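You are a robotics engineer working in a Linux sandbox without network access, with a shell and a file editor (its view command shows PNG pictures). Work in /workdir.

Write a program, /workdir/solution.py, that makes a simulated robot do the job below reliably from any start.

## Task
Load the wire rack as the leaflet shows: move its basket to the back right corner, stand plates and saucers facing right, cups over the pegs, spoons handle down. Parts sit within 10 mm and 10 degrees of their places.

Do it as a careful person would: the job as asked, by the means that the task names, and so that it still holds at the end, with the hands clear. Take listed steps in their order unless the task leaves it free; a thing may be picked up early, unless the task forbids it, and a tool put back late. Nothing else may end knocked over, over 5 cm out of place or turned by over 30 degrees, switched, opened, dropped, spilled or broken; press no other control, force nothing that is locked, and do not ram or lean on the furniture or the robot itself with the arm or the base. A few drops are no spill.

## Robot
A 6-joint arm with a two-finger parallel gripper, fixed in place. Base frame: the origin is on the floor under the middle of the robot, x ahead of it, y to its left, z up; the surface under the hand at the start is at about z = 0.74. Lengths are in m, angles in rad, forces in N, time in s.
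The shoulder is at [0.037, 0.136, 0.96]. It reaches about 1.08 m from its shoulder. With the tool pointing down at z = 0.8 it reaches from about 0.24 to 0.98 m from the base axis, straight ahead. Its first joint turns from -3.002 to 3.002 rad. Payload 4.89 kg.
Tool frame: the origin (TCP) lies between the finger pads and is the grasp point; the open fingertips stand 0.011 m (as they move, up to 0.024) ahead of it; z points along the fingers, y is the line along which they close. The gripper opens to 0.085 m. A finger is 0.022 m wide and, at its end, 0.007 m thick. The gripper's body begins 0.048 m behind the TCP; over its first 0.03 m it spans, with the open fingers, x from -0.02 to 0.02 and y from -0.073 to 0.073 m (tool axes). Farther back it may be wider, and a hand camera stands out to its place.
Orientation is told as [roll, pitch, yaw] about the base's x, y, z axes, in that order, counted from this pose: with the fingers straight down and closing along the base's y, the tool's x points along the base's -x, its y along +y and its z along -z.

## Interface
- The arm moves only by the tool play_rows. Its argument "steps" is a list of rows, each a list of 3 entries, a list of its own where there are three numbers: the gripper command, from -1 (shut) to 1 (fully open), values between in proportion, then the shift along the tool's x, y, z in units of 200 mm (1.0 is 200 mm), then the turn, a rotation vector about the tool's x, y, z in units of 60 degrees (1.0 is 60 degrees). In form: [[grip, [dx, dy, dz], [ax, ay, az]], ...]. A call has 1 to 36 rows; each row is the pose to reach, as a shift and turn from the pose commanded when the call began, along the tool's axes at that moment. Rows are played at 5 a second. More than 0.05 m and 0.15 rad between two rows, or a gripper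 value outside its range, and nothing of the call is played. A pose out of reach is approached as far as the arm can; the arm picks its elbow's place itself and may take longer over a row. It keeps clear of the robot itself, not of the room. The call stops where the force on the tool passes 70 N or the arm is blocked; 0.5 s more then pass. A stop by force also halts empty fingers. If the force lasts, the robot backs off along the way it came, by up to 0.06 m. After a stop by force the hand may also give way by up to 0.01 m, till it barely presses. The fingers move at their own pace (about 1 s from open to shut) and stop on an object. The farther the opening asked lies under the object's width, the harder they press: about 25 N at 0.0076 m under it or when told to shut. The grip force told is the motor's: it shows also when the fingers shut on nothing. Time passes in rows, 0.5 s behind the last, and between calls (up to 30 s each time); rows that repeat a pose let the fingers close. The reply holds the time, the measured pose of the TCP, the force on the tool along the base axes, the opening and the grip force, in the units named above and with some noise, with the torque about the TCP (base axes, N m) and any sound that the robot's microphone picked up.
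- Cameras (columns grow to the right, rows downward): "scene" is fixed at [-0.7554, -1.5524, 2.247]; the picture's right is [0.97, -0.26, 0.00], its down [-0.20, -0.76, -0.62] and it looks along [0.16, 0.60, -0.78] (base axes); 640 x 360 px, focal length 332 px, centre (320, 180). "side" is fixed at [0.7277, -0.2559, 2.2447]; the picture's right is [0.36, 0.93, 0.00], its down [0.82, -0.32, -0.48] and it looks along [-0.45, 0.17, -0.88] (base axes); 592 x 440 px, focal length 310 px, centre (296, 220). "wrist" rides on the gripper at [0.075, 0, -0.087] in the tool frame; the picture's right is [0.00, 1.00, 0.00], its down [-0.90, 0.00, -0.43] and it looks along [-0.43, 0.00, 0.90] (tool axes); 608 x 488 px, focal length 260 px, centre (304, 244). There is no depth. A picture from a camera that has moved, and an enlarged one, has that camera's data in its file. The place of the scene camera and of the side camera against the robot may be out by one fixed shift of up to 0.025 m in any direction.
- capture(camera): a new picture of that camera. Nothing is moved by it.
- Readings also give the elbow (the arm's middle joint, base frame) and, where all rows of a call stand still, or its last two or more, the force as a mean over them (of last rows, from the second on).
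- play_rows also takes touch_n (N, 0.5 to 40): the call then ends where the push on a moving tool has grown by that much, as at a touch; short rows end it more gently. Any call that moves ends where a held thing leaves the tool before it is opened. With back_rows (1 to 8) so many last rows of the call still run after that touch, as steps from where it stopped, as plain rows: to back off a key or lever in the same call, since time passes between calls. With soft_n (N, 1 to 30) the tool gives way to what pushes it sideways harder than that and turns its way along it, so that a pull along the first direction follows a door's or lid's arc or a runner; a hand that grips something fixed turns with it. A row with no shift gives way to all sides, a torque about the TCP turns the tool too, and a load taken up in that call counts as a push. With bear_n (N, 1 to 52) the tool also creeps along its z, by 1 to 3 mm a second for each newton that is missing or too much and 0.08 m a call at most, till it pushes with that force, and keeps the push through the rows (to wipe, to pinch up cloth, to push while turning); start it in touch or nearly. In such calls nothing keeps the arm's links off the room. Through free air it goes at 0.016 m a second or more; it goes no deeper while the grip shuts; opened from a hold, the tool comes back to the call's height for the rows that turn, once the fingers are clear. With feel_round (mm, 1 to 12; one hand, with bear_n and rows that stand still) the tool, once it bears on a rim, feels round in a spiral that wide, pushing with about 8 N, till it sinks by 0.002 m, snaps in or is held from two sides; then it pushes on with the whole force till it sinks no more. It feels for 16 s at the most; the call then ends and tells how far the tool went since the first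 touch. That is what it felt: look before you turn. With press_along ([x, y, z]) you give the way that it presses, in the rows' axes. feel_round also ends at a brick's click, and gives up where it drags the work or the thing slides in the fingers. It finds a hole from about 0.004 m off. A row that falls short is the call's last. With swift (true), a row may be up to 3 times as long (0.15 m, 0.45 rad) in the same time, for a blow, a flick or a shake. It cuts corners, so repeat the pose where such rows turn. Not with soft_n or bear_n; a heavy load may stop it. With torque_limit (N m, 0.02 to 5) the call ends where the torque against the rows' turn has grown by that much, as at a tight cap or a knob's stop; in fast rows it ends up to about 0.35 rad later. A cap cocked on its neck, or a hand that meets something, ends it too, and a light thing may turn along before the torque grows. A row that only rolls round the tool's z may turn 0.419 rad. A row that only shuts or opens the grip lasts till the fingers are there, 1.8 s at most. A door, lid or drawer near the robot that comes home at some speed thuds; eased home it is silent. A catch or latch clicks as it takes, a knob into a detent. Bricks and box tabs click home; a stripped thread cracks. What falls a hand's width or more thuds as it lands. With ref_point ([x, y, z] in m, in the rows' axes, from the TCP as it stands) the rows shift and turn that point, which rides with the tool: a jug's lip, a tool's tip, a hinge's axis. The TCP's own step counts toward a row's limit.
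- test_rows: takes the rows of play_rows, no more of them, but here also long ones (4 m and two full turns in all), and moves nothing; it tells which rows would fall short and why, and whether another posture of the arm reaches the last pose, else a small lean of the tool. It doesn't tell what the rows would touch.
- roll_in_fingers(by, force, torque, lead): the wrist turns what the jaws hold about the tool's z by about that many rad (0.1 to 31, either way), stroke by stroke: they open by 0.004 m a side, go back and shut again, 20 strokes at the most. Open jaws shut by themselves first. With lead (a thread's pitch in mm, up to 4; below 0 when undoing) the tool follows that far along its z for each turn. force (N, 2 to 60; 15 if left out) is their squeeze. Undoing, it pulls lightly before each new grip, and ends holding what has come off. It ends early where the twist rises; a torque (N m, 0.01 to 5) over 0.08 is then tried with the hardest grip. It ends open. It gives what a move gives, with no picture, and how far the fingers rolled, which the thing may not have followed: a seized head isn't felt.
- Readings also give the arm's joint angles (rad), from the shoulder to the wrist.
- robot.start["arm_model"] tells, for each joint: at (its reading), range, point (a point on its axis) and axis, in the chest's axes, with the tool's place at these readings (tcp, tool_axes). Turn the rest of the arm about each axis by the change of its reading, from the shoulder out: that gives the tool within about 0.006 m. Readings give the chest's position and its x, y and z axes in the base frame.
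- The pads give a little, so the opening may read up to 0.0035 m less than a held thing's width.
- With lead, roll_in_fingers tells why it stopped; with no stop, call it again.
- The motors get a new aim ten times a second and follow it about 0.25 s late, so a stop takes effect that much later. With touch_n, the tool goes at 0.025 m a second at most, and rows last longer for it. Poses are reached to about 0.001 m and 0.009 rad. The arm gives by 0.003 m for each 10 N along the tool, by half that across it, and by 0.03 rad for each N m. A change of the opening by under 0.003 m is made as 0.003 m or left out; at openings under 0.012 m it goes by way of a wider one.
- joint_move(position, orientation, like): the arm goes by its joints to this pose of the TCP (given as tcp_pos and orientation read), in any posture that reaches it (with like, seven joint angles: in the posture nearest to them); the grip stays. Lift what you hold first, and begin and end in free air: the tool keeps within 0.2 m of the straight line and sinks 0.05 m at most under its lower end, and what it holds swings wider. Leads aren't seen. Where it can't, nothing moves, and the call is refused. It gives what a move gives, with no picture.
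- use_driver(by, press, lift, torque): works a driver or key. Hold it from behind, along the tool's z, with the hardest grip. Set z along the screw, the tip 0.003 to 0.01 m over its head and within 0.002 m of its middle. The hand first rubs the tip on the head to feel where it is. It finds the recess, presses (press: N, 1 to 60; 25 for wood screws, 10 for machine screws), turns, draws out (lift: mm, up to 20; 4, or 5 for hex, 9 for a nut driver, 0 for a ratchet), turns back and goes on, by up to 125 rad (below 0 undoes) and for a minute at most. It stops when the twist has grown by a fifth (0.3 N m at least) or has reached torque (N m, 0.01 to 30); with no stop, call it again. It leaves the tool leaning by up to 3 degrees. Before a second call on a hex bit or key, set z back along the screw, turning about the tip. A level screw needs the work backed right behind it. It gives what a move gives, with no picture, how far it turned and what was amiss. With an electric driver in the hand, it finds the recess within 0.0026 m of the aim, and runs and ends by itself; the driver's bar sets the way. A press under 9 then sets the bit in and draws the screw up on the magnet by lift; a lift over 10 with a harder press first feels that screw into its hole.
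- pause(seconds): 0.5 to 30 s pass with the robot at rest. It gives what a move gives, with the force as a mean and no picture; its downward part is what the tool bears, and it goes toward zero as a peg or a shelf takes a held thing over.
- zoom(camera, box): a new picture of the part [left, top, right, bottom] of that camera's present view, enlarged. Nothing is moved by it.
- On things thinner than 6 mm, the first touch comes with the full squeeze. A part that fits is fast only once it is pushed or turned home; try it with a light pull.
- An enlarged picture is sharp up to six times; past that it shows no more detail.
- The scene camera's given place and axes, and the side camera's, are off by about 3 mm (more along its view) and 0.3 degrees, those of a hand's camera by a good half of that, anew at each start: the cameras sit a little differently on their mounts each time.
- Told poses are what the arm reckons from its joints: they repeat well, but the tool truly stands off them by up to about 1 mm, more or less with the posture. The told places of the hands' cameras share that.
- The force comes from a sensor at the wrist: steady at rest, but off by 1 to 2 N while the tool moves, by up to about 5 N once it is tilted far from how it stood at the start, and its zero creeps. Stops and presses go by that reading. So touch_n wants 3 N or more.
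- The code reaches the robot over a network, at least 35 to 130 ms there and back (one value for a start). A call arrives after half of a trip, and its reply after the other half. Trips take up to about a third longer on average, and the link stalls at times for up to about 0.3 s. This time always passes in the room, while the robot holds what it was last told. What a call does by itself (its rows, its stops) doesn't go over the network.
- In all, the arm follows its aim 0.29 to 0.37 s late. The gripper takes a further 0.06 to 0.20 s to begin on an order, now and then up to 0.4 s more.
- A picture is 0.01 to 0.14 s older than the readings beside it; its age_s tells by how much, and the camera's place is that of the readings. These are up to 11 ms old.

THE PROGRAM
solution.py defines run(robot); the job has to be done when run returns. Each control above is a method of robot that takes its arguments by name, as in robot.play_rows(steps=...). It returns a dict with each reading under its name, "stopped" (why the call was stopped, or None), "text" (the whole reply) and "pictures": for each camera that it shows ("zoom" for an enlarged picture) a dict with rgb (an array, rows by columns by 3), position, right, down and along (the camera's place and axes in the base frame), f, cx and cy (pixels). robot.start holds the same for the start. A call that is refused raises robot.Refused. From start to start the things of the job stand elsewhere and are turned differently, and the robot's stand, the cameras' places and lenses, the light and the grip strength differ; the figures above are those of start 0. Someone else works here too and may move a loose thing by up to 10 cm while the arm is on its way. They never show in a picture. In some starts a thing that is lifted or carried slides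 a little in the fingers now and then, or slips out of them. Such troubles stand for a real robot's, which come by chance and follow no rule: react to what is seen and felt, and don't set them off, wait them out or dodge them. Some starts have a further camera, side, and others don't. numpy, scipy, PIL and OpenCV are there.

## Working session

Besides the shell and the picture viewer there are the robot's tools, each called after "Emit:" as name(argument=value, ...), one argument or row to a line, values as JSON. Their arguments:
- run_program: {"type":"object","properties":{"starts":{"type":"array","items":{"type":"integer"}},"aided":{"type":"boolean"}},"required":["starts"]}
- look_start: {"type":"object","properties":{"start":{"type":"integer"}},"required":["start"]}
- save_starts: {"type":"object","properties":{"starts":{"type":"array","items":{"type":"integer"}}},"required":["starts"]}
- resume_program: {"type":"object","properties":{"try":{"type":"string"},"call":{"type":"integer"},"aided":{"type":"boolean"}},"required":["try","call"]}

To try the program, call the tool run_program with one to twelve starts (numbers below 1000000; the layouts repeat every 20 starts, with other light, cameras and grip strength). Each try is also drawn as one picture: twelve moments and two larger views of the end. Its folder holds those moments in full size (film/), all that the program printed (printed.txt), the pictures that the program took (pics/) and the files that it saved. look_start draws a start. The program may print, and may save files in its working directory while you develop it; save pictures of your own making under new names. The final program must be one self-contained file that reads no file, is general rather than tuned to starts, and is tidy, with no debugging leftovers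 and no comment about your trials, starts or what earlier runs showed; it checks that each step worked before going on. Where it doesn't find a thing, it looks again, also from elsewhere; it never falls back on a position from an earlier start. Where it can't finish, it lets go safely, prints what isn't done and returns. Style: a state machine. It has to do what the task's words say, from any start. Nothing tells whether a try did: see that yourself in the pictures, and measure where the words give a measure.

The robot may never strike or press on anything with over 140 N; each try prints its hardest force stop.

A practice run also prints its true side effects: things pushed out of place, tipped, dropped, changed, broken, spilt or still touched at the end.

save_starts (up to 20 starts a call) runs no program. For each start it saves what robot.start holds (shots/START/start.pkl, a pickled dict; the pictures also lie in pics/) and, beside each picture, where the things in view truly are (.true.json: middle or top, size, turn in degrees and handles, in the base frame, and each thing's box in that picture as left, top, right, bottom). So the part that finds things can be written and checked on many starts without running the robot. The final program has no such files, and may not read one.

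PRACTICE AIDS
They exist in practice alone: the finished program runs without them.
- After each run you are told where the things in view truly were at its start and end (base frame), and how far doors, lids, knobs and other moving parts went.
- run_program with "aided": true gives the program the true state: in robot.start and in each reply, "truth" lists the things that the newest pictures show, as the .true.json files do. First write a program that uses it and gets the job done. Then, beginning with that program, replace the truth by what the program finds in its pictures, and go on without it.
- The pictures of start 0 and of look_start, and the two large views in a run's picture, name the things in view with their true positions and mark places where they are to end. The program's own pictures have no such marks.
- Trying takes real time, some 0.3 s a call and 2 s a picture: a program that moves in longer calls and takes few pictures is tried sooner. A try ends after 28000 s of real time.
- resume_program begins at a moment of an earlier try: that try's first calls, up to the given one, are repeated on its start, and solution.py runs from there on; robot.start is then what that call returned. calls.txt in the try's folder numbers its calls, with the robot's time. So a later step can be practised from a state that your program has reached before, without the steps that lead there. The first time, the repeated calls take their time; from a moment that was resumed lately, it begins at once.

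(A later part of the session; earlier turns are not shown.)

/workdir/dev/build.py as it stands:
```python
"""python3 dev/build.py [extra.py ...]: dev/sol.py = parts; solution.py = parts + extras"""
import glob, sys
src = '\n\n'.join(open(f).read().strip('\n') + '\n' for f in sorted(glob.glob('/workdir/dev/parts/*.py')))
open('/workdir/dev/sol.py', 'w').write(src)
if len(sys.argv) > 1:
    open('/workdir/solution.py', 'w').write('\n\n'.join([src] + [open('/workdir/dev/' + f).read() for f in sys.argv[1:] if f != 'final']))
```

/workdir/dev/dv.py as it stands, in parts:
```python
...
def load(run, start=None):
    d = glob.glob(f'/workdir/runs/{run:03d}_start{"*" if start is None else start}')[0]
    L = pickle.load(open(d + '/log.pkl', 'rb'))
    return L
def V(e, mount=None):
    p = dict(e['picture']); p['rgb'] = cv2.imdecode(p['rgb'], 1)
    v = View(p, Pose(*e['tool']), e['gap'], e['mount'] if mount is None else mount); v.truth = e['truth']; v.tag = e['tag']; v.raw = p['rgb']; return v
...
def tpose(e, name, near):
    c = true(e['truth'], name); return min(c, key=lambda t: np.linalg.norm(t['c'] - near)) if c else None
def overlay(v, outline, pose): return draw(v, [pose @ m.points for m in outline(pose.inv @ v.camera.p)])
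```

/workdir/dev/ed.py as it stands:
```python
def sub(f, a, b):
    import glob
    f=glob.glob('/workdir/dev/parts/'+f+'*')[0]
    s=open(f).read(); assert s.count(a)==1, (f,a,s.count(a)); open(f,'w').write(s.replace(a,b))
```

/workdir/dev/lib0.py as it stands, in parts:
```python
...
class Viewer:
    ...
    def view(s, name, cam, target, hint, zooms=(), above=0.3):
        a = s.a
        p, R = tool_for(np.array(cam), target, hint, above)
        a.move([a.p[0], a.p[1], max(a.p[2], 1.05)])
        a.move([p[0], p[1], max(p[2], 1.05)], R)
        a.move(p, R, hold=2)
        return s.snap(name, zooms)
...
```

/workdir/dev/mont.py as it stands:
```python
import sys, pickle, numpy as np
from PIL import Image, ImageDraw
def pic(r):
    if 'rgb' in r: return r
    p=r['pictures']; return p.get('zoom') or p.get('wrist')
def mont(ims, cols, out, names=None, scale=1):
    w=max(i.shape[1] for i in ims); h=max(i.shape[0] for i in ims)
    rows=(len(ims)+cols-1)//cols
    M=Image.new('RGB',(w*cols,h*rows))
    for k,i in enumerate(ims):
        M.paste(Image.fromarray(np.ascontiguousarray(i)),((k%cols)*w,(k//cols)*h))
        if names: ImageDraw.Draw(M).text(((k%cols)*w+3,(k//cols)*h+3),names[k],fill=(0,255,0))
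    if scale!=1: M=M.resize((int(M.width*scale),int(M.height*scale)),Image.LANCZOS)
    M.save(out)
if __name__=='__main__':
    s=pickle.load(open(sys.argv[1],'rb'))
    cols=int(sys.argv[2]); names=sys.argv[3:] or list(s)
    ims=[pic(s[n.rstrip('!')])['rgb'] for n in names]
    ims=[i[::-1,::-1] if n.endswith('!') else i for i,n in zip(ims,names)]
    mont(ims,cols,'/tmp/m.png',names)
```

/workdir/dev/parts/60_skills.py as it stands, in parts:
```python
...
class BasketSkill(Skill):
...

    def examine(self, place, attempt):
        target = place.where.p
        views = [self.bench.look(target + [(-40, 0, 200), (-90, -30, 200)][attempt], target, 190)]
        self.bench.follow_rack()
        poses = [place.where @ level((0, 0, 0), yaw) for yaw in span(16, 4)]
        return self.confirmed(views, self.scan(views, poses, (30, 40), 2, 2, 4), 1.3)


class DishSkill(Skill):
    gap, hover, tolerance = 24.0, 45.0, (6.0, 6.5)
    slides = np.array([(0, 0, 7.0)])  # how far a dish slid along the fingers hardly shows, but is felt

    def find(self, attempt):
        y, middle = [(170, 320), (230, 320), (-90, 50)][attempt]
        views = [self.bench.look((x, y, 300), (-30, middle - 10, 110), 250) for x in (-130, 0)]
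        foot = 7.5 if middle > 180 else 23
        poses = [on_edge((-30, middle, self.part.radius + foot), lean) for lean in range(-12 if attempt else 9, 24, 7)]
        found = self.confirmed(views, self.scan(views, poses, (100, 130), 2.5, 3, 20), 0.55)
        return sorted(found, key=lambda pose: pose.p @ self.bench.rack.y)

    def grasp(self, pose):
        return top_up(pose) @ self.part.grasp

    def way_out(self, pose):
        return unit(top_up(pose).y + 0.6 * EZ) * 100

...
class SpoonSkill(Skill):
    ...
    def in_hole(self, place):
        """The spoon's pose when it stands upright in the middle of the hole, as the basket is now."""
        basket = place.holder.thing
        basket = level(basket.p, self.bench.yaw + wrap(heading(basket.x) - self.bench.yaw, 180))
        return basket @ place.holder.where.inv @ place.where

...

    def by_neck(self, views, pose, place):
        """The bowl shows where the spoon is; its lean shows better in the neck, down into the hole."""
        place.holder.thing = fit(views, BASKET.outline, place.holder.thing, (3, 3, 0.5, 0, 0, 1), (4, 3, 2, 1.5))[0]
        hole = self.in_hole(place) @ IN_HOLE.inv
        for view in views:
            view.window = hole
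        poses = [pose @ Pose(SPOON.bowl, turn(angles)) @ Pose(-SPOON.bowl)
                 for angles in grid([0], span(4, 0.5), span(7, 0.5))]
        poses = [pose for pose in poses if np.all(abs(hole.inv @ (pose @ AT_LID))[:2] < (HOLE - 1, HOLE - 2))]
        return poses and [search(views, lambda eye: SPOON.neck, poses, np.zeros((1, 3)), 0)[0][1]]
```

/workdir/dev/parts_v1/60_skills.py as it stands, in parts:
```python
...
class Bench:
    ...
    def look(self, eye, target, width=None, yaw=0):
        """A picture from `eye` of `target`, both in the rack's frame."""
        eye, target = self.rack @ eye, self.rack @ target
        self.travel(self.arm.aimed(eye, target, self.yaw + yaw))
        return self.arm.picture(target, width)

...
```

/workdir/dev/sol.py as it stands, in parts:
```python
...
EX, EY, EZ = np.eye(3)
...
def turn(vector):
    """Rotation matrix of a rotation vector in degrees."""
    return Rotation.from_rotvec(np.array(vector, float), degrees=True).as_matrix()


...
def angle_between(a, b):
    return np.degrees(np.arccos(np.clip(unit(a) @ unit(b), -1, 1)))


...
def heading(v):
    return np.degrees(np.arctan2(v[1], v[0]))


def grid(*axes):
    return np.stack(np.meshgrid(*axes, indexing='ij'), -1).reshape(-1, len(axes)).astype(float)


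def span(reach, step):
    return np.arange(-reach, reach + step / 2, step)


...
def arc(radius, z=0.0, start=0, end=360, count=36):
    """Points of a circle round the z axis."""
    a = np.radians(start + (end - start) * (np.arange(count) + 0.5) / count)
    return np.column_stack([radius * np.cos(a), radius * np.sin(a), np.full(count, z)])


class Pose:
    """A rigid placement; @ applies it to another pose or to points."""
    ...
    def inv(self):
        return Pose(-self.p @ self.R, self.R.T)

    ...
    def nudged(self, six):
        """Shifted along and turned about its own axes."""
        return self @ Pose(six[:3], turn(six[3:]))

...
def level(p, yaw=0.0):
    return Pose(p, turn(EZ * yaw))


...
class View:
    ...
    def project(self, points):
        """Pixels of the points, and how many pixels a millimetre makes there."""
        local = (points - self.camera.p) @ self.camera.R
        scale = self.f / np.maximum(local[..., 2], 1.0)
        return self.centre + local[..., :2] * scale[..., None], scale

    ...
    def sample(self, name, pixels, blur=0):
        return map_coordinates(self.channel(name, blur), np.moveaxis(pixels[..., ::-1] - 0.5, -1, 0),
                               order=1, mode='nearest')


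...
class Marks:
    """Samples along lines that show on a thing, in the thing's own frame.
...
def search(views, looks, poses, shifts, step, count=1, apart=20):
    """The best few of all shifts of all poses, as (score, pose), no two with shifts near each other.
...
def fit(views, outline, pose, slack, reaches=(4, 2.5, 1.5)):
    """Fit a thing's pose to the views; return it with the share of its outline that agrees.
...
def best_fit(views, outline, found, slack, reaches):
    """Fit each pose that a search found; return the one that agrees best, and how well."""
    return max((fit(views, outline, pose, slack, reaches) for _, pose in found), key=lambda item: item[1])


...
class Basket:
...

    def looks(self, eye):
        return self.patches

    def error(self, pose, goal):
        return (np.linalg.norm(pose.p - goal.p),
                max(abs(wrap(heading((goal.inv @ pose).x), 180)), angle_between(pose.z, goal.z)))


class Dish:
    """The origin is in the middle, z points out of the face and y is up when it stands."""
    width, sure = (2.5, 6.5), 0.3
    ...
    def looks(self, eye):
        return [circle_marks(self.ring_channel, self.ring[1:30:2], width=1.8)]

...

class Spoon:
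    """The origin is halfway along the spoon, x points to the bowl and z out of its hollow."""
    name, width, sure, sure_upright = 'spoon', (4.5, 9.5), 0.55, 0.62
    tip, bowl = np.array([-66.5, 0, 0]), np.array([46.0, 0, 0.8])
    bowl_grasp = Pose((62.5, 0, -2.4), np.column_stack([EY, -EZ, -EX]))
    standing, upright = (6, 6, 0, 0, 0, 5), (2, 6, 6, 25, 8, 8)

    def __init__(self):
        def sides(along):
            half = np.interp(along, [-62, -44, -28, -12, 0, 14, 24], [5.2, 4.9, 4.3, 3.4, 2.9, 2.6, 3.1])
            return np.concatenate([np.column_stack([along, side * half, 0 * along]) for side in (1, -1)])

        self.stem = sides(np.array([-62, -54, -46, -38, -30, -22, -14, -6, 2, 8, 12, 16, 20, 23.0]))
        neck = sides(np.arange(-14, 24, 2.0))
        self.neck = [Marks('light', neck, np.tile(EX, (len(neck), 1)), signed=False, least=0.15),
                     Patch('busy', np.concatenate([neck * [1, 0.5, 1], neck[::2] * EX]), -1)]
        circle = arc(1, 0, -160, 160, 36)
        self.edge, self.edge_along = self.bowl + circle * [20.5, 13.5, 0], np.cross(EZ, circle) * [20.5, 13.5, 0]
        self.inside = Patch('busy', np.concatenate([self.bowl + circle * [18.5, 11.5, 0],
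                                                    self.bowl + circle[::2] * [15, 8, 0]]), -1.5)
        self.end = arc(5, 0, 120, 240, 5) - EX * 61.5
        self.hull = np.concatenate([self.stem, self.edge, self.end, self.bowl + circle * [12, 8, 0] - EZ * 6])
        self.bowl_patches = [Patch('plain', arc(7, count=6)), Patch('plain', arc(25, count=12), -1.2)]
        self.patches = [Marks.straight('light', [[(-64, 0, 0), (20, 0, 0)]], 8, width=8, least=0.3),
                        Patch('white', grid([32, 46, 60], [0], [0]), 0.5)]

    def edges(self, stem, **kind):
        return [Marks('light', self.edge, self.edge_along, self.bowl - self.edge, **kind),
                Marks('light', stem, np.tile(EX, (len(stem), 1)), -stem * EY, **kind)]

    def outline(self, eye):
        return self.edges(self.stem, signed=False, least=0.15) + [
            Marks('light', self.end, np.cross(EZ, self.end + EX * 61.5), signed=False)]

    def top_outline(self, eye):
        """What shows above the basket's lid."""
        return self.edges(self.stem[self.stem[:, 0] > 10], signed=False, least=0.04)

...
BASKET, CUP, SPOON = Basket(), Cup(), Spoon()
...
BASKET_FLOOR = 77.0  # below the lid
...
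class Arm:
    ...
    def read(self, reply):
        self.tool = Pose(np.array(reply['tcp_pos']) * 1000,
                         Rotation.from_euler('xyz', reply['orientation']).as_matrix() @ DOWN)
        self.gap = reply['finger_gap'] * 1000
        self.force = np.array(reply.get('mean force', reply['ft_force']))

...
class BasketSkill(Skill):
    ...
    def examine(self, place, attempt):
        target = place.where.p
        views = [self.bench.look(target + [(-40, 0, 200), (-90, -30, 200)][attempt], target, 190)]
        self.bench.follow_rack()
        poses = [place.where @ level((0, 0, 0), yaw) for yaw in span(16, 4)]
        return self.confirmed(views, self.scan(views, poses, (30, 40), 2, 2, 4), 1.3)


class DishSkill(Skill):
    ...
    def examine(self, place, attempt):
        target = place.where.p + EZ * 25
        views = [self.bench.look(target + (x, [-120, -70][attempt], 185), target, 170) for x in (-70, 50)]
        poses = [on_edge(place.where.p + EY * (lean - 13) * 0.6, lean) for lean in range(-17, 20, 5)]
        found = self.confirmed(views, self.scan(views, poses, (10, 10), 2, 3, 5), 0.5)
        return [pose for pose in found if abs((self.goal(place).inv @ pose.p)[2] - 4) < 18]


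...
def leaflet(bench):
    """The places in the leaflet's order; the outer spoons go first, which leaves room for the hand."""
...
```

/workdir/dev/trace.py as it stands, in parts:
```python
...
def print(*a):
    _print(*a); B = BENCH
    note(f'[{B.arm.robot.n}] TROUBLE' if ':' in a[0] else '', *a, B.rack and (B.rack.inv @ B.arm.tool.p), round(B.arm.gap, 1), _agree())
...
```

View /tmp/m1.png

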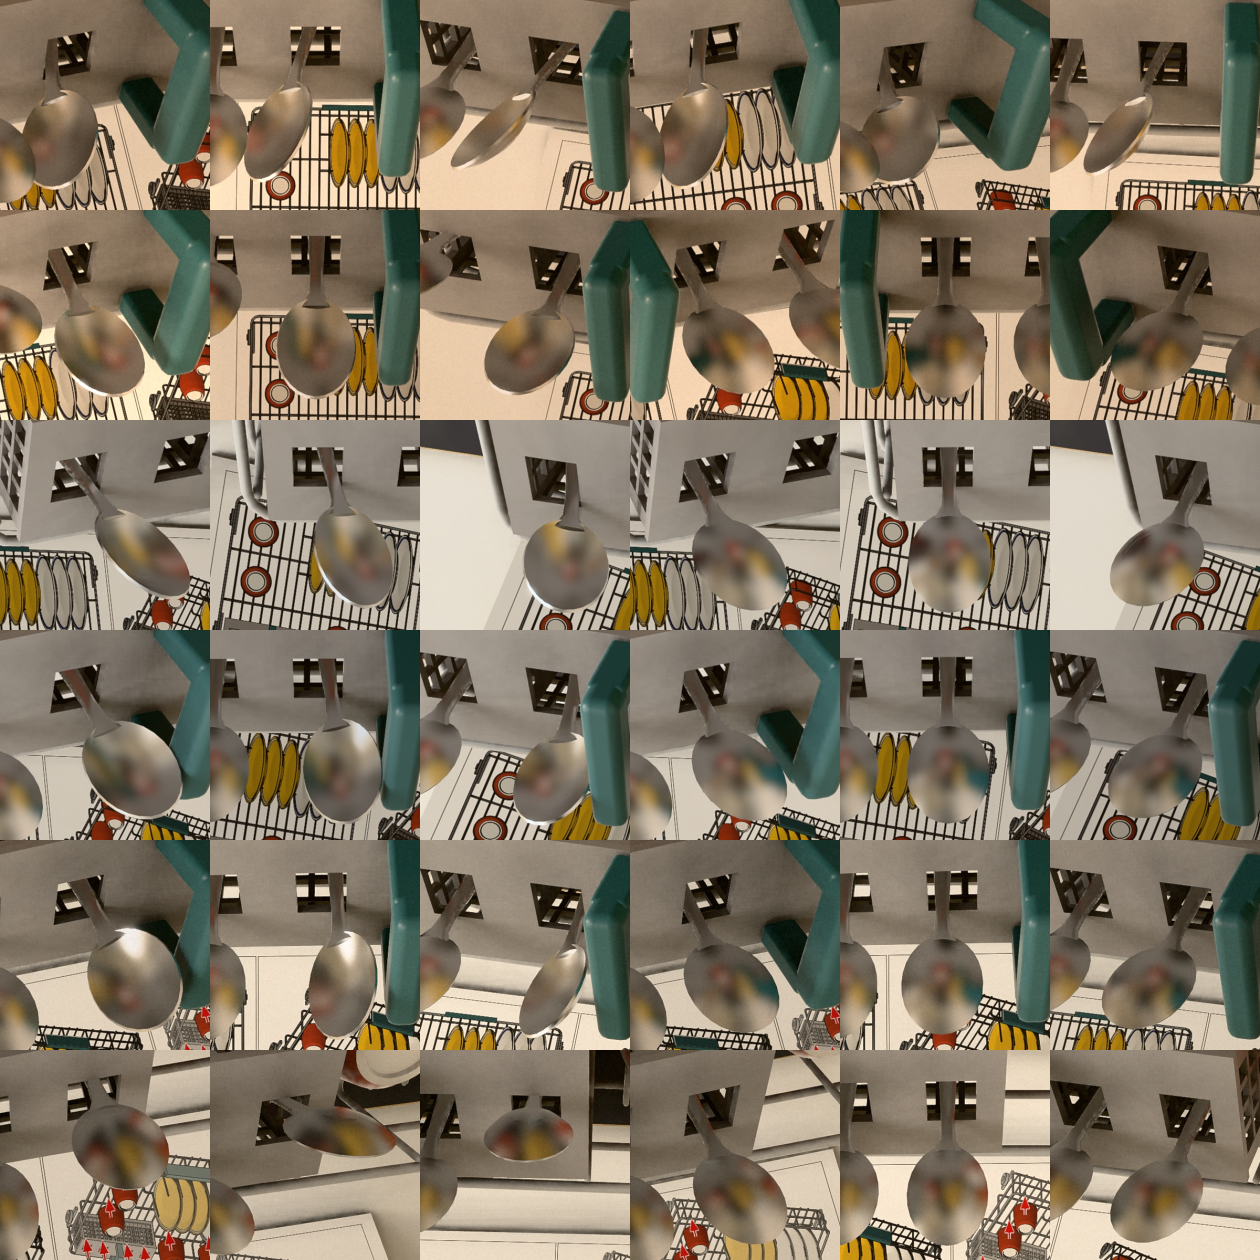

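```bash
cd /workdir && cat > /tmp/sp6.py <<'E'
exec(open('/workdir/dev/dv.py').read())
import sol
class B: pass
SETS=[(16,0),(18,11),(19,6),(19,15),(20,7),(20,1),(20,12),(20,2)]
def cases(sets):
  for run,st in sets:
    L=load(run,st); i=0
    while i<len(L):
        e=L[i]
        if 'examine' in e['tag'] and e.get('place') and 'spoon' in e['place'] and e['picture']['f']>800 and all(L[i+k]['picture']['f']>800 for k in range(3)):
            rack=Pose(*e['rack']); vs=[V(L[i+k]) for k in range(3)]
            j=max(k for k in range(i-1) if 'follow_rack/g/examine' in L[k+1]['tag'] and 300<L[k]['picture']['f']<700)
            tb=tpose(L[j],'basket',rack.p)
            b=fit([V(L[j])],BASKET.outline,level(tb['c']+EZ*19,tb['yaw']+90),(8,8,3,0,0,6),(6,4,2.5,1.5))[0]
            off=b@(0,0,-19)-tb['c']
            bench=B(); bench.arm=None; bench.rack=rack; bench.yaw=heading(rack.x); it=iter(vs); bench.look=lambda *a: next(it)
            pl=leaflet(bench); place=[p for p in pl if p.label==e['place']][0]; pl[0].thing=b
            t=tpose(L[i+2],'spoon',(rack@place.where).p)
            place.left=rack@place.where@Pose(R=turn(EX*(180 if e['gap']<16 else 0)))
            yield (run,st,e['n']),place,t,off,rack,vs
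            i+=3
        else: i+=1
if __name__=='__main__':
    # baseline poses, stored for the shape study
    out=[]
    SPOON.sure_upright=0
    for key,place,t,off,rack,vs in cases(SETS):
        t0=time.time(); r=place.skill.examine(place,0)
        if not r: print(key,'NONE'); continue
        q=r[0]; l=rack.inv@q; err=rack.R.T@(q@(0,0,-2.4)-t['c']-off)
        xl=-np.degrees(np.arcsin(l.z[2]))
        out.append((key,q.p,q.R,err,xl-(t['tilt']-90),t['tilt']))
        if abs(err).max()>1.8 or abs(xl-(t['tilt']-90))>3: print(key,round(heading(l.z)),err,round(xl-(t['tilt']-90),1),t['yaw'],t['tilt'],round(time.time()-t0,1))
    print(len(out)); pickle.dump(out,open('/tmp/base.pkl','wb'))
E
time python3 /tmp/sp6.py
```

```text
(18, 11, 146) 1 [-2.   0.  -0.2] 0.4 93.0 90 2.5
(19, 6, 820) 167 [ 0.5 -0.1 -2.3] -1.0 88.0 83 2.4
(20, 1, 543) -151 [-1.7  0.6 -0.1] -5.3 -55.0 90 2.2
(20, 1, 602) 0 [-4.9  0.6  0. ] 12.9 -4.0 82 2.2
(20, 1, 763) 0 [-5.6  0.4 -0.1] 13.8 -4.0 82 2.1
(20, 12, 384) -150 [ 1.1  0.4 -1.9] 1.6 -48.0 87 2.0
(20, 12, 743) -62 [-5.6  4.5 -1.3] 2.6 2.0 94 2.2
140
real	5m50.363s
user	5m49.571s
sys	0m0.716s
```

```bash
cd /workdir && cat > /tmp/sp7.py <<'E'
exec(open('/tmp/sp6.py').read().split("if __name__")[0])
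base={b[0]:b for b in pickle.load(open('/tmp/base.pkl','rb'))}
data=[]
for key,place,t,off,rack,vs in cases(SETS):
    if key not in base: continue
    b=base[key]; q=Pose(b[1],b[2])
    if key in ((20,1,602),(20,1,763)): q=q@Pose(R=turn(EX*180))
    elif abs(b[3]).max()>2.5 or abs(b[4])>4: continue
    P=q@grid(np.arange(14,70,0.4),span(16,0.4),[0.8])
    ims=[]
    for v in vs:
        px=v.project(P)[0]; n=len(np.arange(14,70,0.4))
        rgb=np.stack([map_coordinates(v.rgb[...,c],px.T[::-1]-0.5,order=1) for c in range(3)],-1).reshape(n,-1,3)
        ims.append((rgb,v.sample('light',px).reshape(n,-1),(q.inv@v.camera.p)-SPOON.bowl))
    data.append((key,heading((rack.inv@q).z),ims))
pickle.dump(data,open('/tmp/rect.pkl','wb'))
fr=[d for d in data if abs(d[1])>90]; bk=[d for d in data if abs(d[1])<90]
print(len(fr),len(bk))
def row(ds,k): return np.hstack([d[2][k][0] for d in ds])
im=np.vstack([row(s,k) for s in (fr[::2][:15],bk[::6][:15]) for k in range(3)])
cv2.imwrite('/tmp/m1.png',im.clip(0,255).astype(np.uint8)[...,::-1])
E
time python3 /tmp/sp7.py
```

```text
35 103
real	0m10.653s
user	0m9.852s
sys	0m0.803s
```

View /tmp/m1.png

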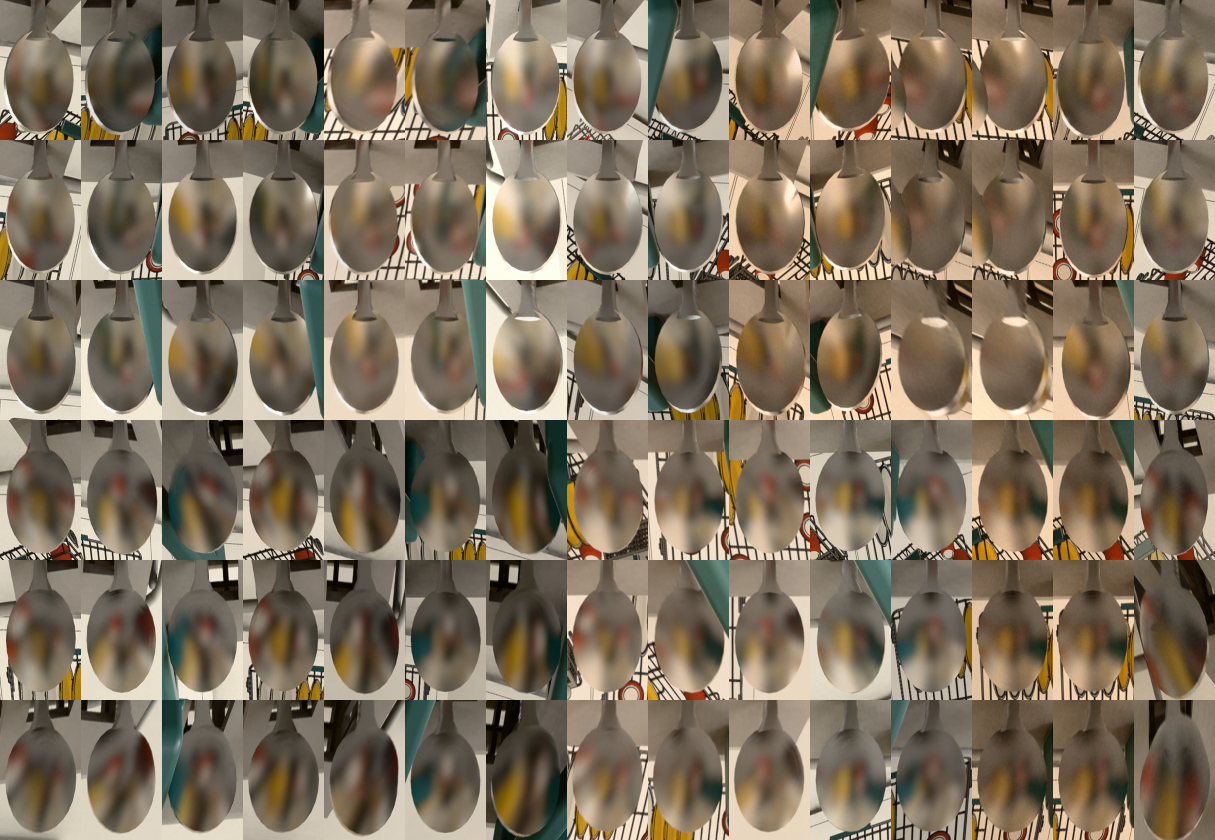

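```bash
cd /workdir && cat > /tmp/sp8.py <<'E'
import pickle,numpy as np
np.set_printoptions(precision=2,suppress=True,linewidth=170)
data=pickle.load(open('/tmp/rect.pkl','rb'))
xs=np.arange(14,70,0.4)
for name,f in (('d1',lambda p:abs(p[2:]-p[:-2])),('d2',lambda p:abs(p[4:]-2*p[2:-2]+p[:-4])),('d2b',lambda p:abs(p[2:]-2*p[1:-1]+p[:-2]))):
  for lo,hi in ((27.2,33),(27.6,32),):
    F=[];Bk=[]
    for key,h,ims in data:
        s=[]
        for rgb,l,eye in ims:
            p=l[:,40-5:40+6].mean(1); d=f(p); k=(len(p)-len(d))//2; x=xs[k:len(xs)-k]
            s.append(d[(x>lo)&(x<hi)].max())
        (F if abs(h)>90 else Bk).append((np.mean(s),np.median(s),key))
    print(name,lo,hi)
    for c in (0,1):
        print('  front',np.sort([a[c] for a in F])[:6]*10,'back',np.sort([a[c] for a in Bk])[::-1][:6]*10, min(F,key=lambda a:a[c])[2], max(Bk,key=lambda a:a[c])[2])
E
python3 /tmp/sp8.py
```

```text
d1 27.2 33
  front [2.39 2.47 2.93 3.04 3.15 3.17] back [1.99 1.95 1.63 1.56 1.4  1.33] (19, 6, 706) (20, 2, 516)
  front [1.68 2.44 2.47 2.52 2.67 2.69] back [1.59 1.57 1.53 1.42 1.4  1.38] (19, 6, 706) (18, 11, 642)
d1 27.6 32
  front [2.39 2.47 2.93 3.04 3.15 3.17] back [1.22 1.18 1.08 1.08 1.04 1.03] (19, 6, 706) (16, 0, 723)
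  front [1.68 2.44 2.47 2.52 2.67 2.69] back [1.48 1.42 1.4  1.38 1.06 1.05] (19, 6, 706) (18, 11, 579)
d2 27.2 33
  front [2.6  3.03 3.08 3.08 3.55 3.65] back [3.07 2.91 2.85 2.77 2.39 2.24] (19, 6, 706) (20, 7, 572)
  front [2.17 2.47 2.73 3.03 3.23 3.28] back [2.57 2.49 2.04 1.99 1.93 1.91] (19, 6, 706) (20, 12, 749)
d2 27.6 32
  front [2.6  3.03 3.08 3.08 3.55 3.65] back [2.2  2.2  1.77 1.54 1.45 1.44] (19, 6, 706) (20, 12, 484)
  front [2.17 2.47 2.73 3.03 3.23 3.28] back [1.52 1.47 1.33 1.19 1.14 1.06] (19, 6, 706) (20, 12, 484)
d2b 27.2 33
  front [1.23 1.42 1.55 1.63 1.69 1.72] back [1.62 1.48 1.32 1.17 1.05 0.86] (19, 6, 706) (20, 12, 484)
  front [0.93 1.37 1.44 1.44 1.47 1.53] back [0.95 0.83 0.78 0.78 0.71 0.7 ] (19, 6, 706) (20, 2, 861)
d2b 27.6 32
  front [1.23 1.42 1.49 1.55 1.63 1.69] back [0.65 0.61 0.57 0.57 0.57 0.56] (19, 6, 706) (19, 6, 626)
  front [0.93 1.37 1.44 1.44 1.47 1.51] back [0.52 0.37 0.35 0.34 0.34 0.32] (19, 6, 706) (20, 2, 632)
```

```bash
cd /workdir && python3 - <<'E'
exec(open('/workdir/dev/ed.py').read())
sub('40', '''        self.end = arc(5, 0, 120, 240, 5) - EX * 61.5
''', '''        self.shell = np.concatenate([self.bowl + circle * [20.5, 13.5, 0] * share - EZ * DEPTH * (1 - share ** POWER)
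                                     for share in np.linspace(1, 0.1, 10)])
        self.joint = grid(np.arange(27.6, 32.5, 0.4), span(2, 0.4), [0.8])
        self.end = arc(5, 0, 120, 240, 5) - EX * 61.5
''')
sub('40', '''    def edges(self, stem, **kind):
        return [Marks('light', self.edge, self.edge_along, self.bowl - self.edge, **kind),
                Marks('light', stem, np.tile(EX, (len(stem), 1)), -stem * EY, **kind)]

    def outline(self, eye):
        return self.edges(self.stem, signed=False, least=0.15) + [
''', '''    def edges(self, eye, stem, least):
        """The sides of the stem, and of the bowl its rim or its bulge, whichever stands out farther."""
        out = np.cross(self.edge_along, eye - self.bowl) * np.sign(eye[2] - self.bowl[2])
        return [Marks('light', self.shell[np.argmax(self.shell @ out.T, 0)], self.edge_along, signed=False, least=least),
                Marks('light', stem, np.tile(EX, (len(stem), 1)), signed=False, least=least)]

    def outline(self, eye):
        return self.edges(eye, self.stem, 0.15) + [
''')
sub('40', "self.edges(self.stem[self.stem[:, 0] > 10], signed=False, least=0.04)", "self.edges(eye, self.stem[self.stem[:, 0] > 10], 0.04)")
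sub('40', '''    def looks(self, eye):
        return self.patches

    def error(self, pose, goal):
        return np.linalg.norm(pose @ (0, 0, -1.2)''', '''    def looks(self, eye):
        return self.patches

    def joint_step(self, view, pose):
        """How sharply the stem ends in the bowl: it does so on the hollow side only."""
        profile = view.sample('light', view.project(pose @ self.joint)[0]).reshape(-1, 11).mean(1)
        return abs(np.diff(profile, 2)).max()

    def error(self, pose, goal):
        return np.linalg.norm(pose @ (0, 0, -1.2)''')
sub('40', "class Spoon:", "DEPTH, POWER = 6.5, 2\n\n\nclass Spoon:")
E
cat > /tmp/sp9.py <<'E'
exec(open('/tmp/sp6.py').read().split("if __name__")[0])
base={b[0]:b for b in pickle.load(open('/tmp/base.pkl','rb'))}
C=[]
for key,place,t,off,rack,vs in cases(SETS):
    if key not in base: continue
    b=base[key]; q=Pose(b[1],b[2])
    if key in ((20,1,602),(20,1,763)): q=q@Pose(R=turn(EX*180))
    elif abs(b[3]).max()>2.5 and key!=(20,1,543): continue
    obl=max(90-abs(90-angle_between(q.z,v.camera.p-q@SPOON.bowl)) for v in vs)
    if obl>66: C.append((key,q,vs,obl))
print(len(C))
for d,p in ((0,2),(5,2),(6.5,2),(7.5,2),(5.5,3),(6.5,3),(7.5,3),(6.5,4),(6,2.5),(7,2.5)):
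    sol.DEPTH,sol.POWER=d,p; S=sol.Spoon()
    a=[fit(vs,S.top_outline,q,S.upright,(2.5,2,1.5,1.5))[1] for key,q,vs,obl in C]
    print(d,p,round(np.mean(a),3),np.round(np.sort(a)[:5]*100))
E
time python3 /tmp/sp9.py
```

```text
12
0 2 0.842 [73. 78. 80. 82. 83.]
5 2 0.846 [78. 79. 80. 82. 83.]
6.5 2 0.86 [79. 79. 80. 83. 83.]
7.5 2 0.869 [81. 82. 82. 84. 86.]
5.5 3 0.864 [78. 78. 81. 82. 83.]
6.5 3 0.858 [80. 81. 81. 83. 83.]
7.5 3 0.819 [77. 78. 80. 80. 80.]
6.5 4 0.827 [77. 79. 79. 80. 81.]
6 2.5 0.862 [78. 80. 81. 83. 83.]
7 2.5 0.864 [82. 83. 83. 83. 83.]
real	0m9.510s
user	0m9.063s
sys	0m0.624s
```

```bash
cd /workdir && python3 - <<'E'
exec(open('/workdir/dev/ed.py').read())
sub('40', "DEPTH, POWER = 6.5, 2\n\n\n", "")
sub('40', "EZ * DEPTH * (1 - share ** POWER)", "EZ * 7.5 * (1 - share ** 2)")
s=open('/workdir/dev/parts/60_skills.py').read()
a=s.index("    def examine(self, place, attempt):\n        \"\"\"Both faces"); b=s.index("    def by_neck")
s=s[:a]+'''    def examine(self, place, attempt):
        bench, goal = self.bench, self.in_hole(place)
        target = bench.rack.inv @ (goal @ (40, 0, 0))
        views = [bench.look(target + offset, target, 85) for offset in
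                 [((-150, -90, 160), (-170, 0, 165), (-130, 80, 175)),
                  ((-190, -50, 160), (-110, -110, 170), (-110, 20, 180))][attempt]]
        facing, poses = 180 * ((place.thing or place.left).z @ goal.z < 0), []
        for back, aside, twist in grid(span(12, 6), span(12, 6), span(80, 20)):
            R = turn((0, -back, aside)) @ turn(EX * (facing + twist))
            foot = SPOON.tip - R[:, 0] * BASKET_FLOOR * [0, 1, 1]
            poses.append(goal @ Pose(foot, R) @ Pose(-SPOON.tip))
        shifts = grid([0], span(7.5, 1.5), span(7.5, 1.5)) @ goal.R.T
        found = search(views, SPOON.top_looks, poses, shifts, 1.5, 4, 3)
        pose, agreement = best_fit(views, SPOON.top_outline, found, SPOON.upright, (2.5, 2, 1.5))
        return self.by_neck(views, self.by_joint(views, pose), place) if agreement > SPOON.sure_upright else []

    def by_joint(self, views, pose):
        """The outline fits either face; turn the pose round if the stem's joint clearly shows the other."""
        hollow = [(pose.inv @ view.camera.p)[2] > 0 for view in views]
        step = np.mean([SPOON.joint_step(view, pose) for view in views])
        if all(hollow) and step < 0.06 or not any(hollow) and step > 0.11:
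            return fit(views, SPOON.top_outline, pose.nudged((0, 0, 1.6, 180, 0, 0)), SPOON.upright, (2, 1.5))[0]
        return pose

'''+s[b:]
open('/workdir/dev/parts/60_skills.py','w').write(s)
E
cat > /tmp/sp10.py <<'E'
exec(open('/tmp/sp6.py').read().split("if __name__")[0])
part=int(sys.argv[1]); flip=len(sys.argv)>2
out=[]; ag=[]; st=[]
bf=sol.best_fit
def spy(*a):
    r=bf(*a); ag.append(r[1]); return r
sol.best_fit=spy; SPOON.sure_upright=0
js=SPOON.joint_step
def spy2(*a):
    r=js(*a); st.append(r); return r
SPOON.joint_step=spy2
F=[];K=[]
for key,place,t,off,rack,vs in cases(SETS[part::2]):
    if flip: place.left=place.left@Pose(R=turn(EX*180))
    t0=time.time(); r=place.skill.examine(place,0)
    if not r: print(key,'NONE',ag[-1]); continue
    q=r[0]; l=rack.inv@q; err=rack.R.T@(q@(0,0,-2.4)-t['c']-off)
    xl=-np.degrees(np.arcsin(l.z[2])); dl=xl-(t['tilt']-90)
    out.append([*err,dl]); (F if abs(heading(l.z))>90 else K).append(np.mean(st[-3:]))
    if abs(err).max()>1.8 or abs(dl)>3 or ag[-1]<0.7: print(key,round(heading(l.z)),err,round(dl,1),t['yaw'],t['tilt'],'ag',round(ag[-1],2),'step',round(np.mean(st[-3:]),3),round(time.time()-t0,1))
print(len(out),np.mean(out,0),np.std(out,0)*10,'ag',np.sort(ag)[:5]*100,'front',np.sort(F)[:4]*100,'back',np.sort(K)[-4:]*100)
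E
python3 dev/build.py; (OMP_NUM_THREADS=1 python3 /tmp/sp10.py 0 > /tmp/o0 2>&1 &  sleep 3; OMP_NUM_THREADS=1 python3 /tmp/sp10.py 1 > /tmp/o1 2>&1; wait); cat /tmp/o0 /tmp/o1
```

```text
(16, 0, 986) 59 [-3.  -0.6 -0.1] 8.6 38.0 81 ag 0.63 step 0.023 2.4
(19, 6, 490) -1 [ 1.9 -0.3 -0.9] -1.1 42.0 95 ag 0.76 step 0.014 2.4
(19, 6, 544) 0 [ 2.  -0.4 -0.5] -1.1 43.0 95 ag 0.82 step 0.017 2.3
(19, 6, 733) -60 [-9.2  5.  -0.9] -0.9 45.0 94 ag 0.55 step 0.013 2.3
(19, 6, 756) -60 [-8.9  5.5 -0.7] -3.2 45.0 94 ag 0.53 step 0.007 2.3
(19, 6, 820) 164 [ 0.6 -0.  -2.1] 0.2 88.0 83 ag 0.91 step 0.245 2.2
(19, 6, 902) 0 [ 1.7  0.2 -0.4] -2.2 45.0 96 ag 0.66 step 0.018 2.4
(20, 12, 539) -58 [-1.7  3.6 -1.5] 3.6 1.0 94 ag 0.73 step 0.024 2.2
68 [-0.4  0.1 -0.8 -0.2] [17.5 11.2  4.5 13.7] ag [53.  54.5 62.9 65.9 72. ] front [12.3 17.3 19.  20.7] back [ 5.3  7.4  8.1 10. ]
(18, 11, 146) 2 [-2.  -0.1 -0.3] 0.6 93.0 90 ag 0.93 step 0.029 2.2
(18, 11, 443) -4 [-0.2  9.5 -0.4] 0.7 -180.0 84 ag 0.79 step 0.009 2.1
(18, 11, 630) 1 [-1.9 -0.2 -0.2] 0.5 -180.0 90 ag 0.94 step 0.027 2.3
(18, 11, 636) -4 [ 0.6  0.3 -1.8] -2.6 -146.0 84 ag 0.72 step 0.008 2.2
(20, 1, 669) 5 [ 1.3 -7.6 -1.6] -0.3 -179.0 82 ag 0.7 step 0.012 2.0
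(20, 1, 757) 0 [-1.9  0.8  0.3] 0.1 0.0 94 ag 0.81 step 0.06 2.6
(20, 2, 489) 56 [-7.1 -3.6  1.1] 9.7 -46.0 78 ag 0.61 step 0.045 2.1
(20, 2, 516) 178 [ 4.1 -0.  -0.9] -15.7 -1.0 97 ag 0.84 step 0.146 2.1
(20, 2, 626) 177 [ 3.6  0.4 -1.4] -14.4 -4.0 96 ag 0.84 step 0.123 2.2
(20, 2, 659) 176 [ 3.6  0.3 -1.3] -11.0 -4.0 94 ag 0.87 step 0.187 2.2
(20, 2, 794) 177 [ 3.7  0.  -1.2] -10.6 -5.0 94 ag 0.88 step 0.148 2.1
72 [-0.5  0.1 -0.6 -0.7] [14.2 15.7  4.8 33. ] ag [61.4 70.5 72.  72.7 74.2] front [12.3 14.4 14.6 14.8] back [6.4 6.4 6.7 7.4]
```

```bash
cd /workdir && cat > /tmp/sp11.py <<'E'
exec(open('/tmp/sp6.py').read().split("if __name__")[0])
HARD={(16,0,986),(19,6,733),(19,6,756),(19,6,902),(20,12,539),(20,12,743),(18,11,443),(18,11,636),(20,1,669),(20,2,489),(20,1,543),(20,2,516),(20,2,659)}
base={b[0]:b for b in pickle.load(open('/tmp/base.pkl','rb'))}
rows=[]
for key,place,t,off,rack,vs in cases(SETS):
    if key not in HARD: continue
    goal=place.skill.in_hole(place); facing=180*(place.left.z@goal.z<0)
    shifts=grid([0],span(7.5,1.5),span(7.5,1.5))@goal.R.T
    print(key)
    for twist in span(80,20):
        poses=[]
        for back,aside in grid(span(12,6),span(12,6)):
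            R=turn((0,-back,aside))@turn(EX*(facing+twist)); foot=SPOON.tip-R[:,0]*BASKET_FLOOR*[0,1,1]
            poses.append(goal@Pose(foot,R)@Pose(-SPOON.tip))
        sc,p=search(vs,SPOON.top_looks,poses,shifts,1.5)[0]
        q,a=fit(vs,SPOON.top_outline,p,SPOON.upright,(2.5,2,1.5))
        sc2=search(vs,SPOON.top_looks,[q],np.zeros((1,3)),0)[0][0]
        err=rack.R.T@(q@(0,0,-2.4)-t['c']-off)
        if a>0.55: print('   ',twist,round(sc,2),round(a,2),round(sc2,2),round(heading((rack.inv@q).z)),err, 'OK' if abs(err).max()<3.5 else '')
    b=base[key]; q=Pose(b[1],b[2])
    rows.append(np.hstack([cv2.resize(overlay(v,SPOON.top_outline,q)[44:444,104:504],(210,210),interpolation=cv2.INTER_AREA) for v in vs]))
rows+=rows[:len(rows)%2]
cv2.imwrite('/tmp/m1.png',np.vstack([np.hstack(rows[i:i+2]) for i in range(0,len(rows),2)])[...,::-1])
E
python3 /tmp/sp11.py
```

```text
(16, 0, 986)
    -80.0 1.49 0.58 1.05 101 [-7.9 -4.9 -1.1] 
    -60.0 1.5 0.64 1.24 121 [-4.8 -4.6 -1.3] 
    -20.0 1.52 0.86 1.59 169 [-0.8  0.5 -1.9] OK
    0.0 1.56 0.85 1.56 170 [-0.7  0.4 -2. ] OK
    20.0 1.49 0.66 1.18 -157 [ 3.6  2.  -0.8] 
    40.0 1.51 0.57 1.06 -145 [-7.6  1.9  0.2] 
    60.0 1.59 0.63 1.1 -118 [0.6 3.1 0.3] OK
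    80.0 1.56 0.58 1.2 -99 [-11.1   4.2  -0.8] 
(18, 11, 443)
    -80.0 1.55 0.61 0.96 -79 [ 5.9 15.8 -1.8] 
    -60.0 1.52 0.56 0.99 -56 [ 4.2  9.2 -0.5] 
    0.0 1.72 0.79 1.23 -4 [-0.6  9.2 -0.5] 
    20.0 1.55 0.67 1.01 15 [ 7.6  7.6 -2.2] 
    40.0 1.55 0.59 1.02 39 [ 6.2 11.6 -2.4] 
    60.0 1.53 0.58 0.91 62 [ 6.5 14.4 -3.1] 
(18, 11, 636)
    -80.0 1.5 0.59 1.11 -81 [ 5.8  9.9 -2.3] 
    -60.0 1.5 0.61 1.14 -62 [ 4.7 10.9 -1.3] 
    -20.0 1.48 0.58 0.99 -17 [ 6.2 13.1 -2.6] 
    0.0 1.53 0.72 1.33 -4 [ 1.   0.2 -1.8] OK
    20.0 1.51 0.61 1.25 9 [-1.6  8.4 -1.5] 
    40.0 1.63 0.61 1.05 40 [ 5.5  9.5 -3. ] 
    60.0 1.53 0.58 1.05 63 [ 4.7 11.1 -3.3] 
    80.0 1.47 0.62 1.08 81 [ 5.2 11.4 -3. ] 
(19, 6, 733)
    -20.0 1.41 0.61 0.98 -11 [-3.5  2.   0.5] 
    0.0 1.47 0.67 1.19 1 [-3.1 -2.9 -1. ] OK
(19, 6, 756)
    0.0 1.51 0.72 1.08 2 [-3.6 -3.9 -0.7] 
(19, 6, 902)
    -20.0 1.47 0.73 1.31 -3 [-1.5  0.9 -0.9] OK
    0.0 1.63 0.66 1.37 0 [-1.5  0.2  0.2] OK
    20.0 1.48 0.67 1.32 1 [-1.6 -0.   0.3] OK
    80.0 1.47 0.63 1.21 75 [-6.2 -3.8 -2.1] 
(20, 1, 543)
    -80.0 1.39 0.59 1.17 99 [-8.2 -2.5 -0.5] 
    -60.0 1.37 0.55 1.13 121 [-8.5 -0.5  0.8] 
    -40.0 1.31 0.68 1.06 141 [ 0.1 -2.7  0.4] OK
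    -20.0 1.3 0.58 1.12 157 [-0.2  3.6  1.2] 
    0.0 1.3 0.59 1.03 -178 [-1.4  4.3  1.4] 
    20.0 1.33 0.61 1.13 -162 [0.9 5.6 0.8] 
    40.0 1.42 0.83 1.51 -146 [-0.8  0.6 -0.3] OK
    60.0 1.43 0.62 1.19 -120 [-5.8  4.   2. ] 
    80.0 1.45 0.72 1.26 -105 [-7.6  5.1  0.4] 
(20, 1, 669)
    -80.0 1.3 0.58 1.1 -77 [ 5.9 -4.9  0.4] 
    -60.0 1.38 0.67 1.01 -58 [ 7.1 -5.8 -0.5] 
    -40.0 1.42 0.56 0.97 -40 [ 0.7 -3.4 -0.7] OK
    -20.0 1.42 0.59 0.97 -17 [ 4.8 -8.1 -1.8] 
    0.0 1.46 0.67 1.14 2 [ 1.   0.4 -0.7] OK
    20.0 1.44 0.64 1.08 18 [-0.8  0.1  0.6] OK
    40.0 1.34 0.6 1.0 29 [ 1.  -8.6  0.1] 
    60.0 1.38 0.6 1.13 53 [ 5.  -6.5 -0.4] 
    80.0 1.34 0.57 1.11 78 [ 7.6 -7.5 -0.2] 
(20, 12, 539)
    -80.0 1.52 0.66 1.15 -76 [-2.5  3.4  0.3] OK
    -60.0 1.53 0.73 1.16 -58 [-5.2  4.6 -0.6] 
    -40.0 1.48 0.62 0.99 -34 [-7.3 -7.  -1.8] 
    -20.0 1.46 0.62 1.01 -14 [-8.9  1.3  1.1] 
    0.0 1.5 0.86 1.25 2 [-2.2 -1.   0. ] OK
    20.0 1.43 0.67 1.07 25 [-9.8 -0.9 -0. ] 
    40.0 1.46 0.64 0.99 41 [-1.1  0.2 -1.3] OK
    60.0 1.53 0.67 1.09 60 [-6.1 -2.5 -1. ] 
    80.0 1.58 0.57 1.05 78 [-6.2 -6.8 -0.7] 
(20, 12, 743)
    -80.0 1.51 0.67 1.07 -77 [-0.9  6.3 -0.3] 
    -60.0 1.49 0.61 1.1 -58 [-9.8 -3.6 -1.4] 
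    -40.0 1.49 0.58 1.0 -41 [-8.4  0.3 -1. ] 
    -20.0 1.43 0.61 1.07 -18 [-11.    0.9  -0. ] 
    0.0 1.52 0.89 1.44 2 [-2.8 -0.5  0.1] OK
    20.0 1.44 0.69 1.1 26 [-8.  -0.7  0.1] 
    40.0 1.47 0.7 1.07 43 [-1.2 -3.2 -1. ] OK
    60.0 1.54 0.65 1.04 59 [-11.5   4.   -2.1] 
    80.0 1.52 0.6 1.06 81 [-6.9 -6.6  0.1] 
(20, 2, 489)
    -80.0 1.54 0.55 1.01 92 [-8.6  6.1 -1.4] 
    -60.0 1.54 0.58 1.1 120 [-10.1   3.9  -1.1] 
    -40.0 1.47 0.65 0.94 145 [-3.2 -7.4 -0. ] 
    -20.0 1.5 0.83 1.66 173 [ 0.2 -0.6 -0.9] OK
    0.0 1.48 0.83 1.64 174 [-0.  -0.8 -0.7] OK
    60.0 1.56 0.61 1.21 -124 [-1.3 -1.5  1. ] OK
    80.0 1.51 0.57 1.15 -105 [-6.6  1.9 -0. ] 
(20, 2, 516)
    0.0 1.58 0.84 1.39 -1 [-3.  -0.4  0.1] OK
    20.0 1.49 0.84 1.34 0 [-3.1 -0.4  0. ] OK
(20, 2, 659)
    -20.0 1.46 0.63 1.17 -20 [-2.1  1.7 -0.6] OK
    0.0 1.71 0.83 1.28 -4 [-3.1  0.5 -0.1] OK
    20.0 1.48 0.83 1.32 -2 [-2.   0.6 -0.5] OK
```

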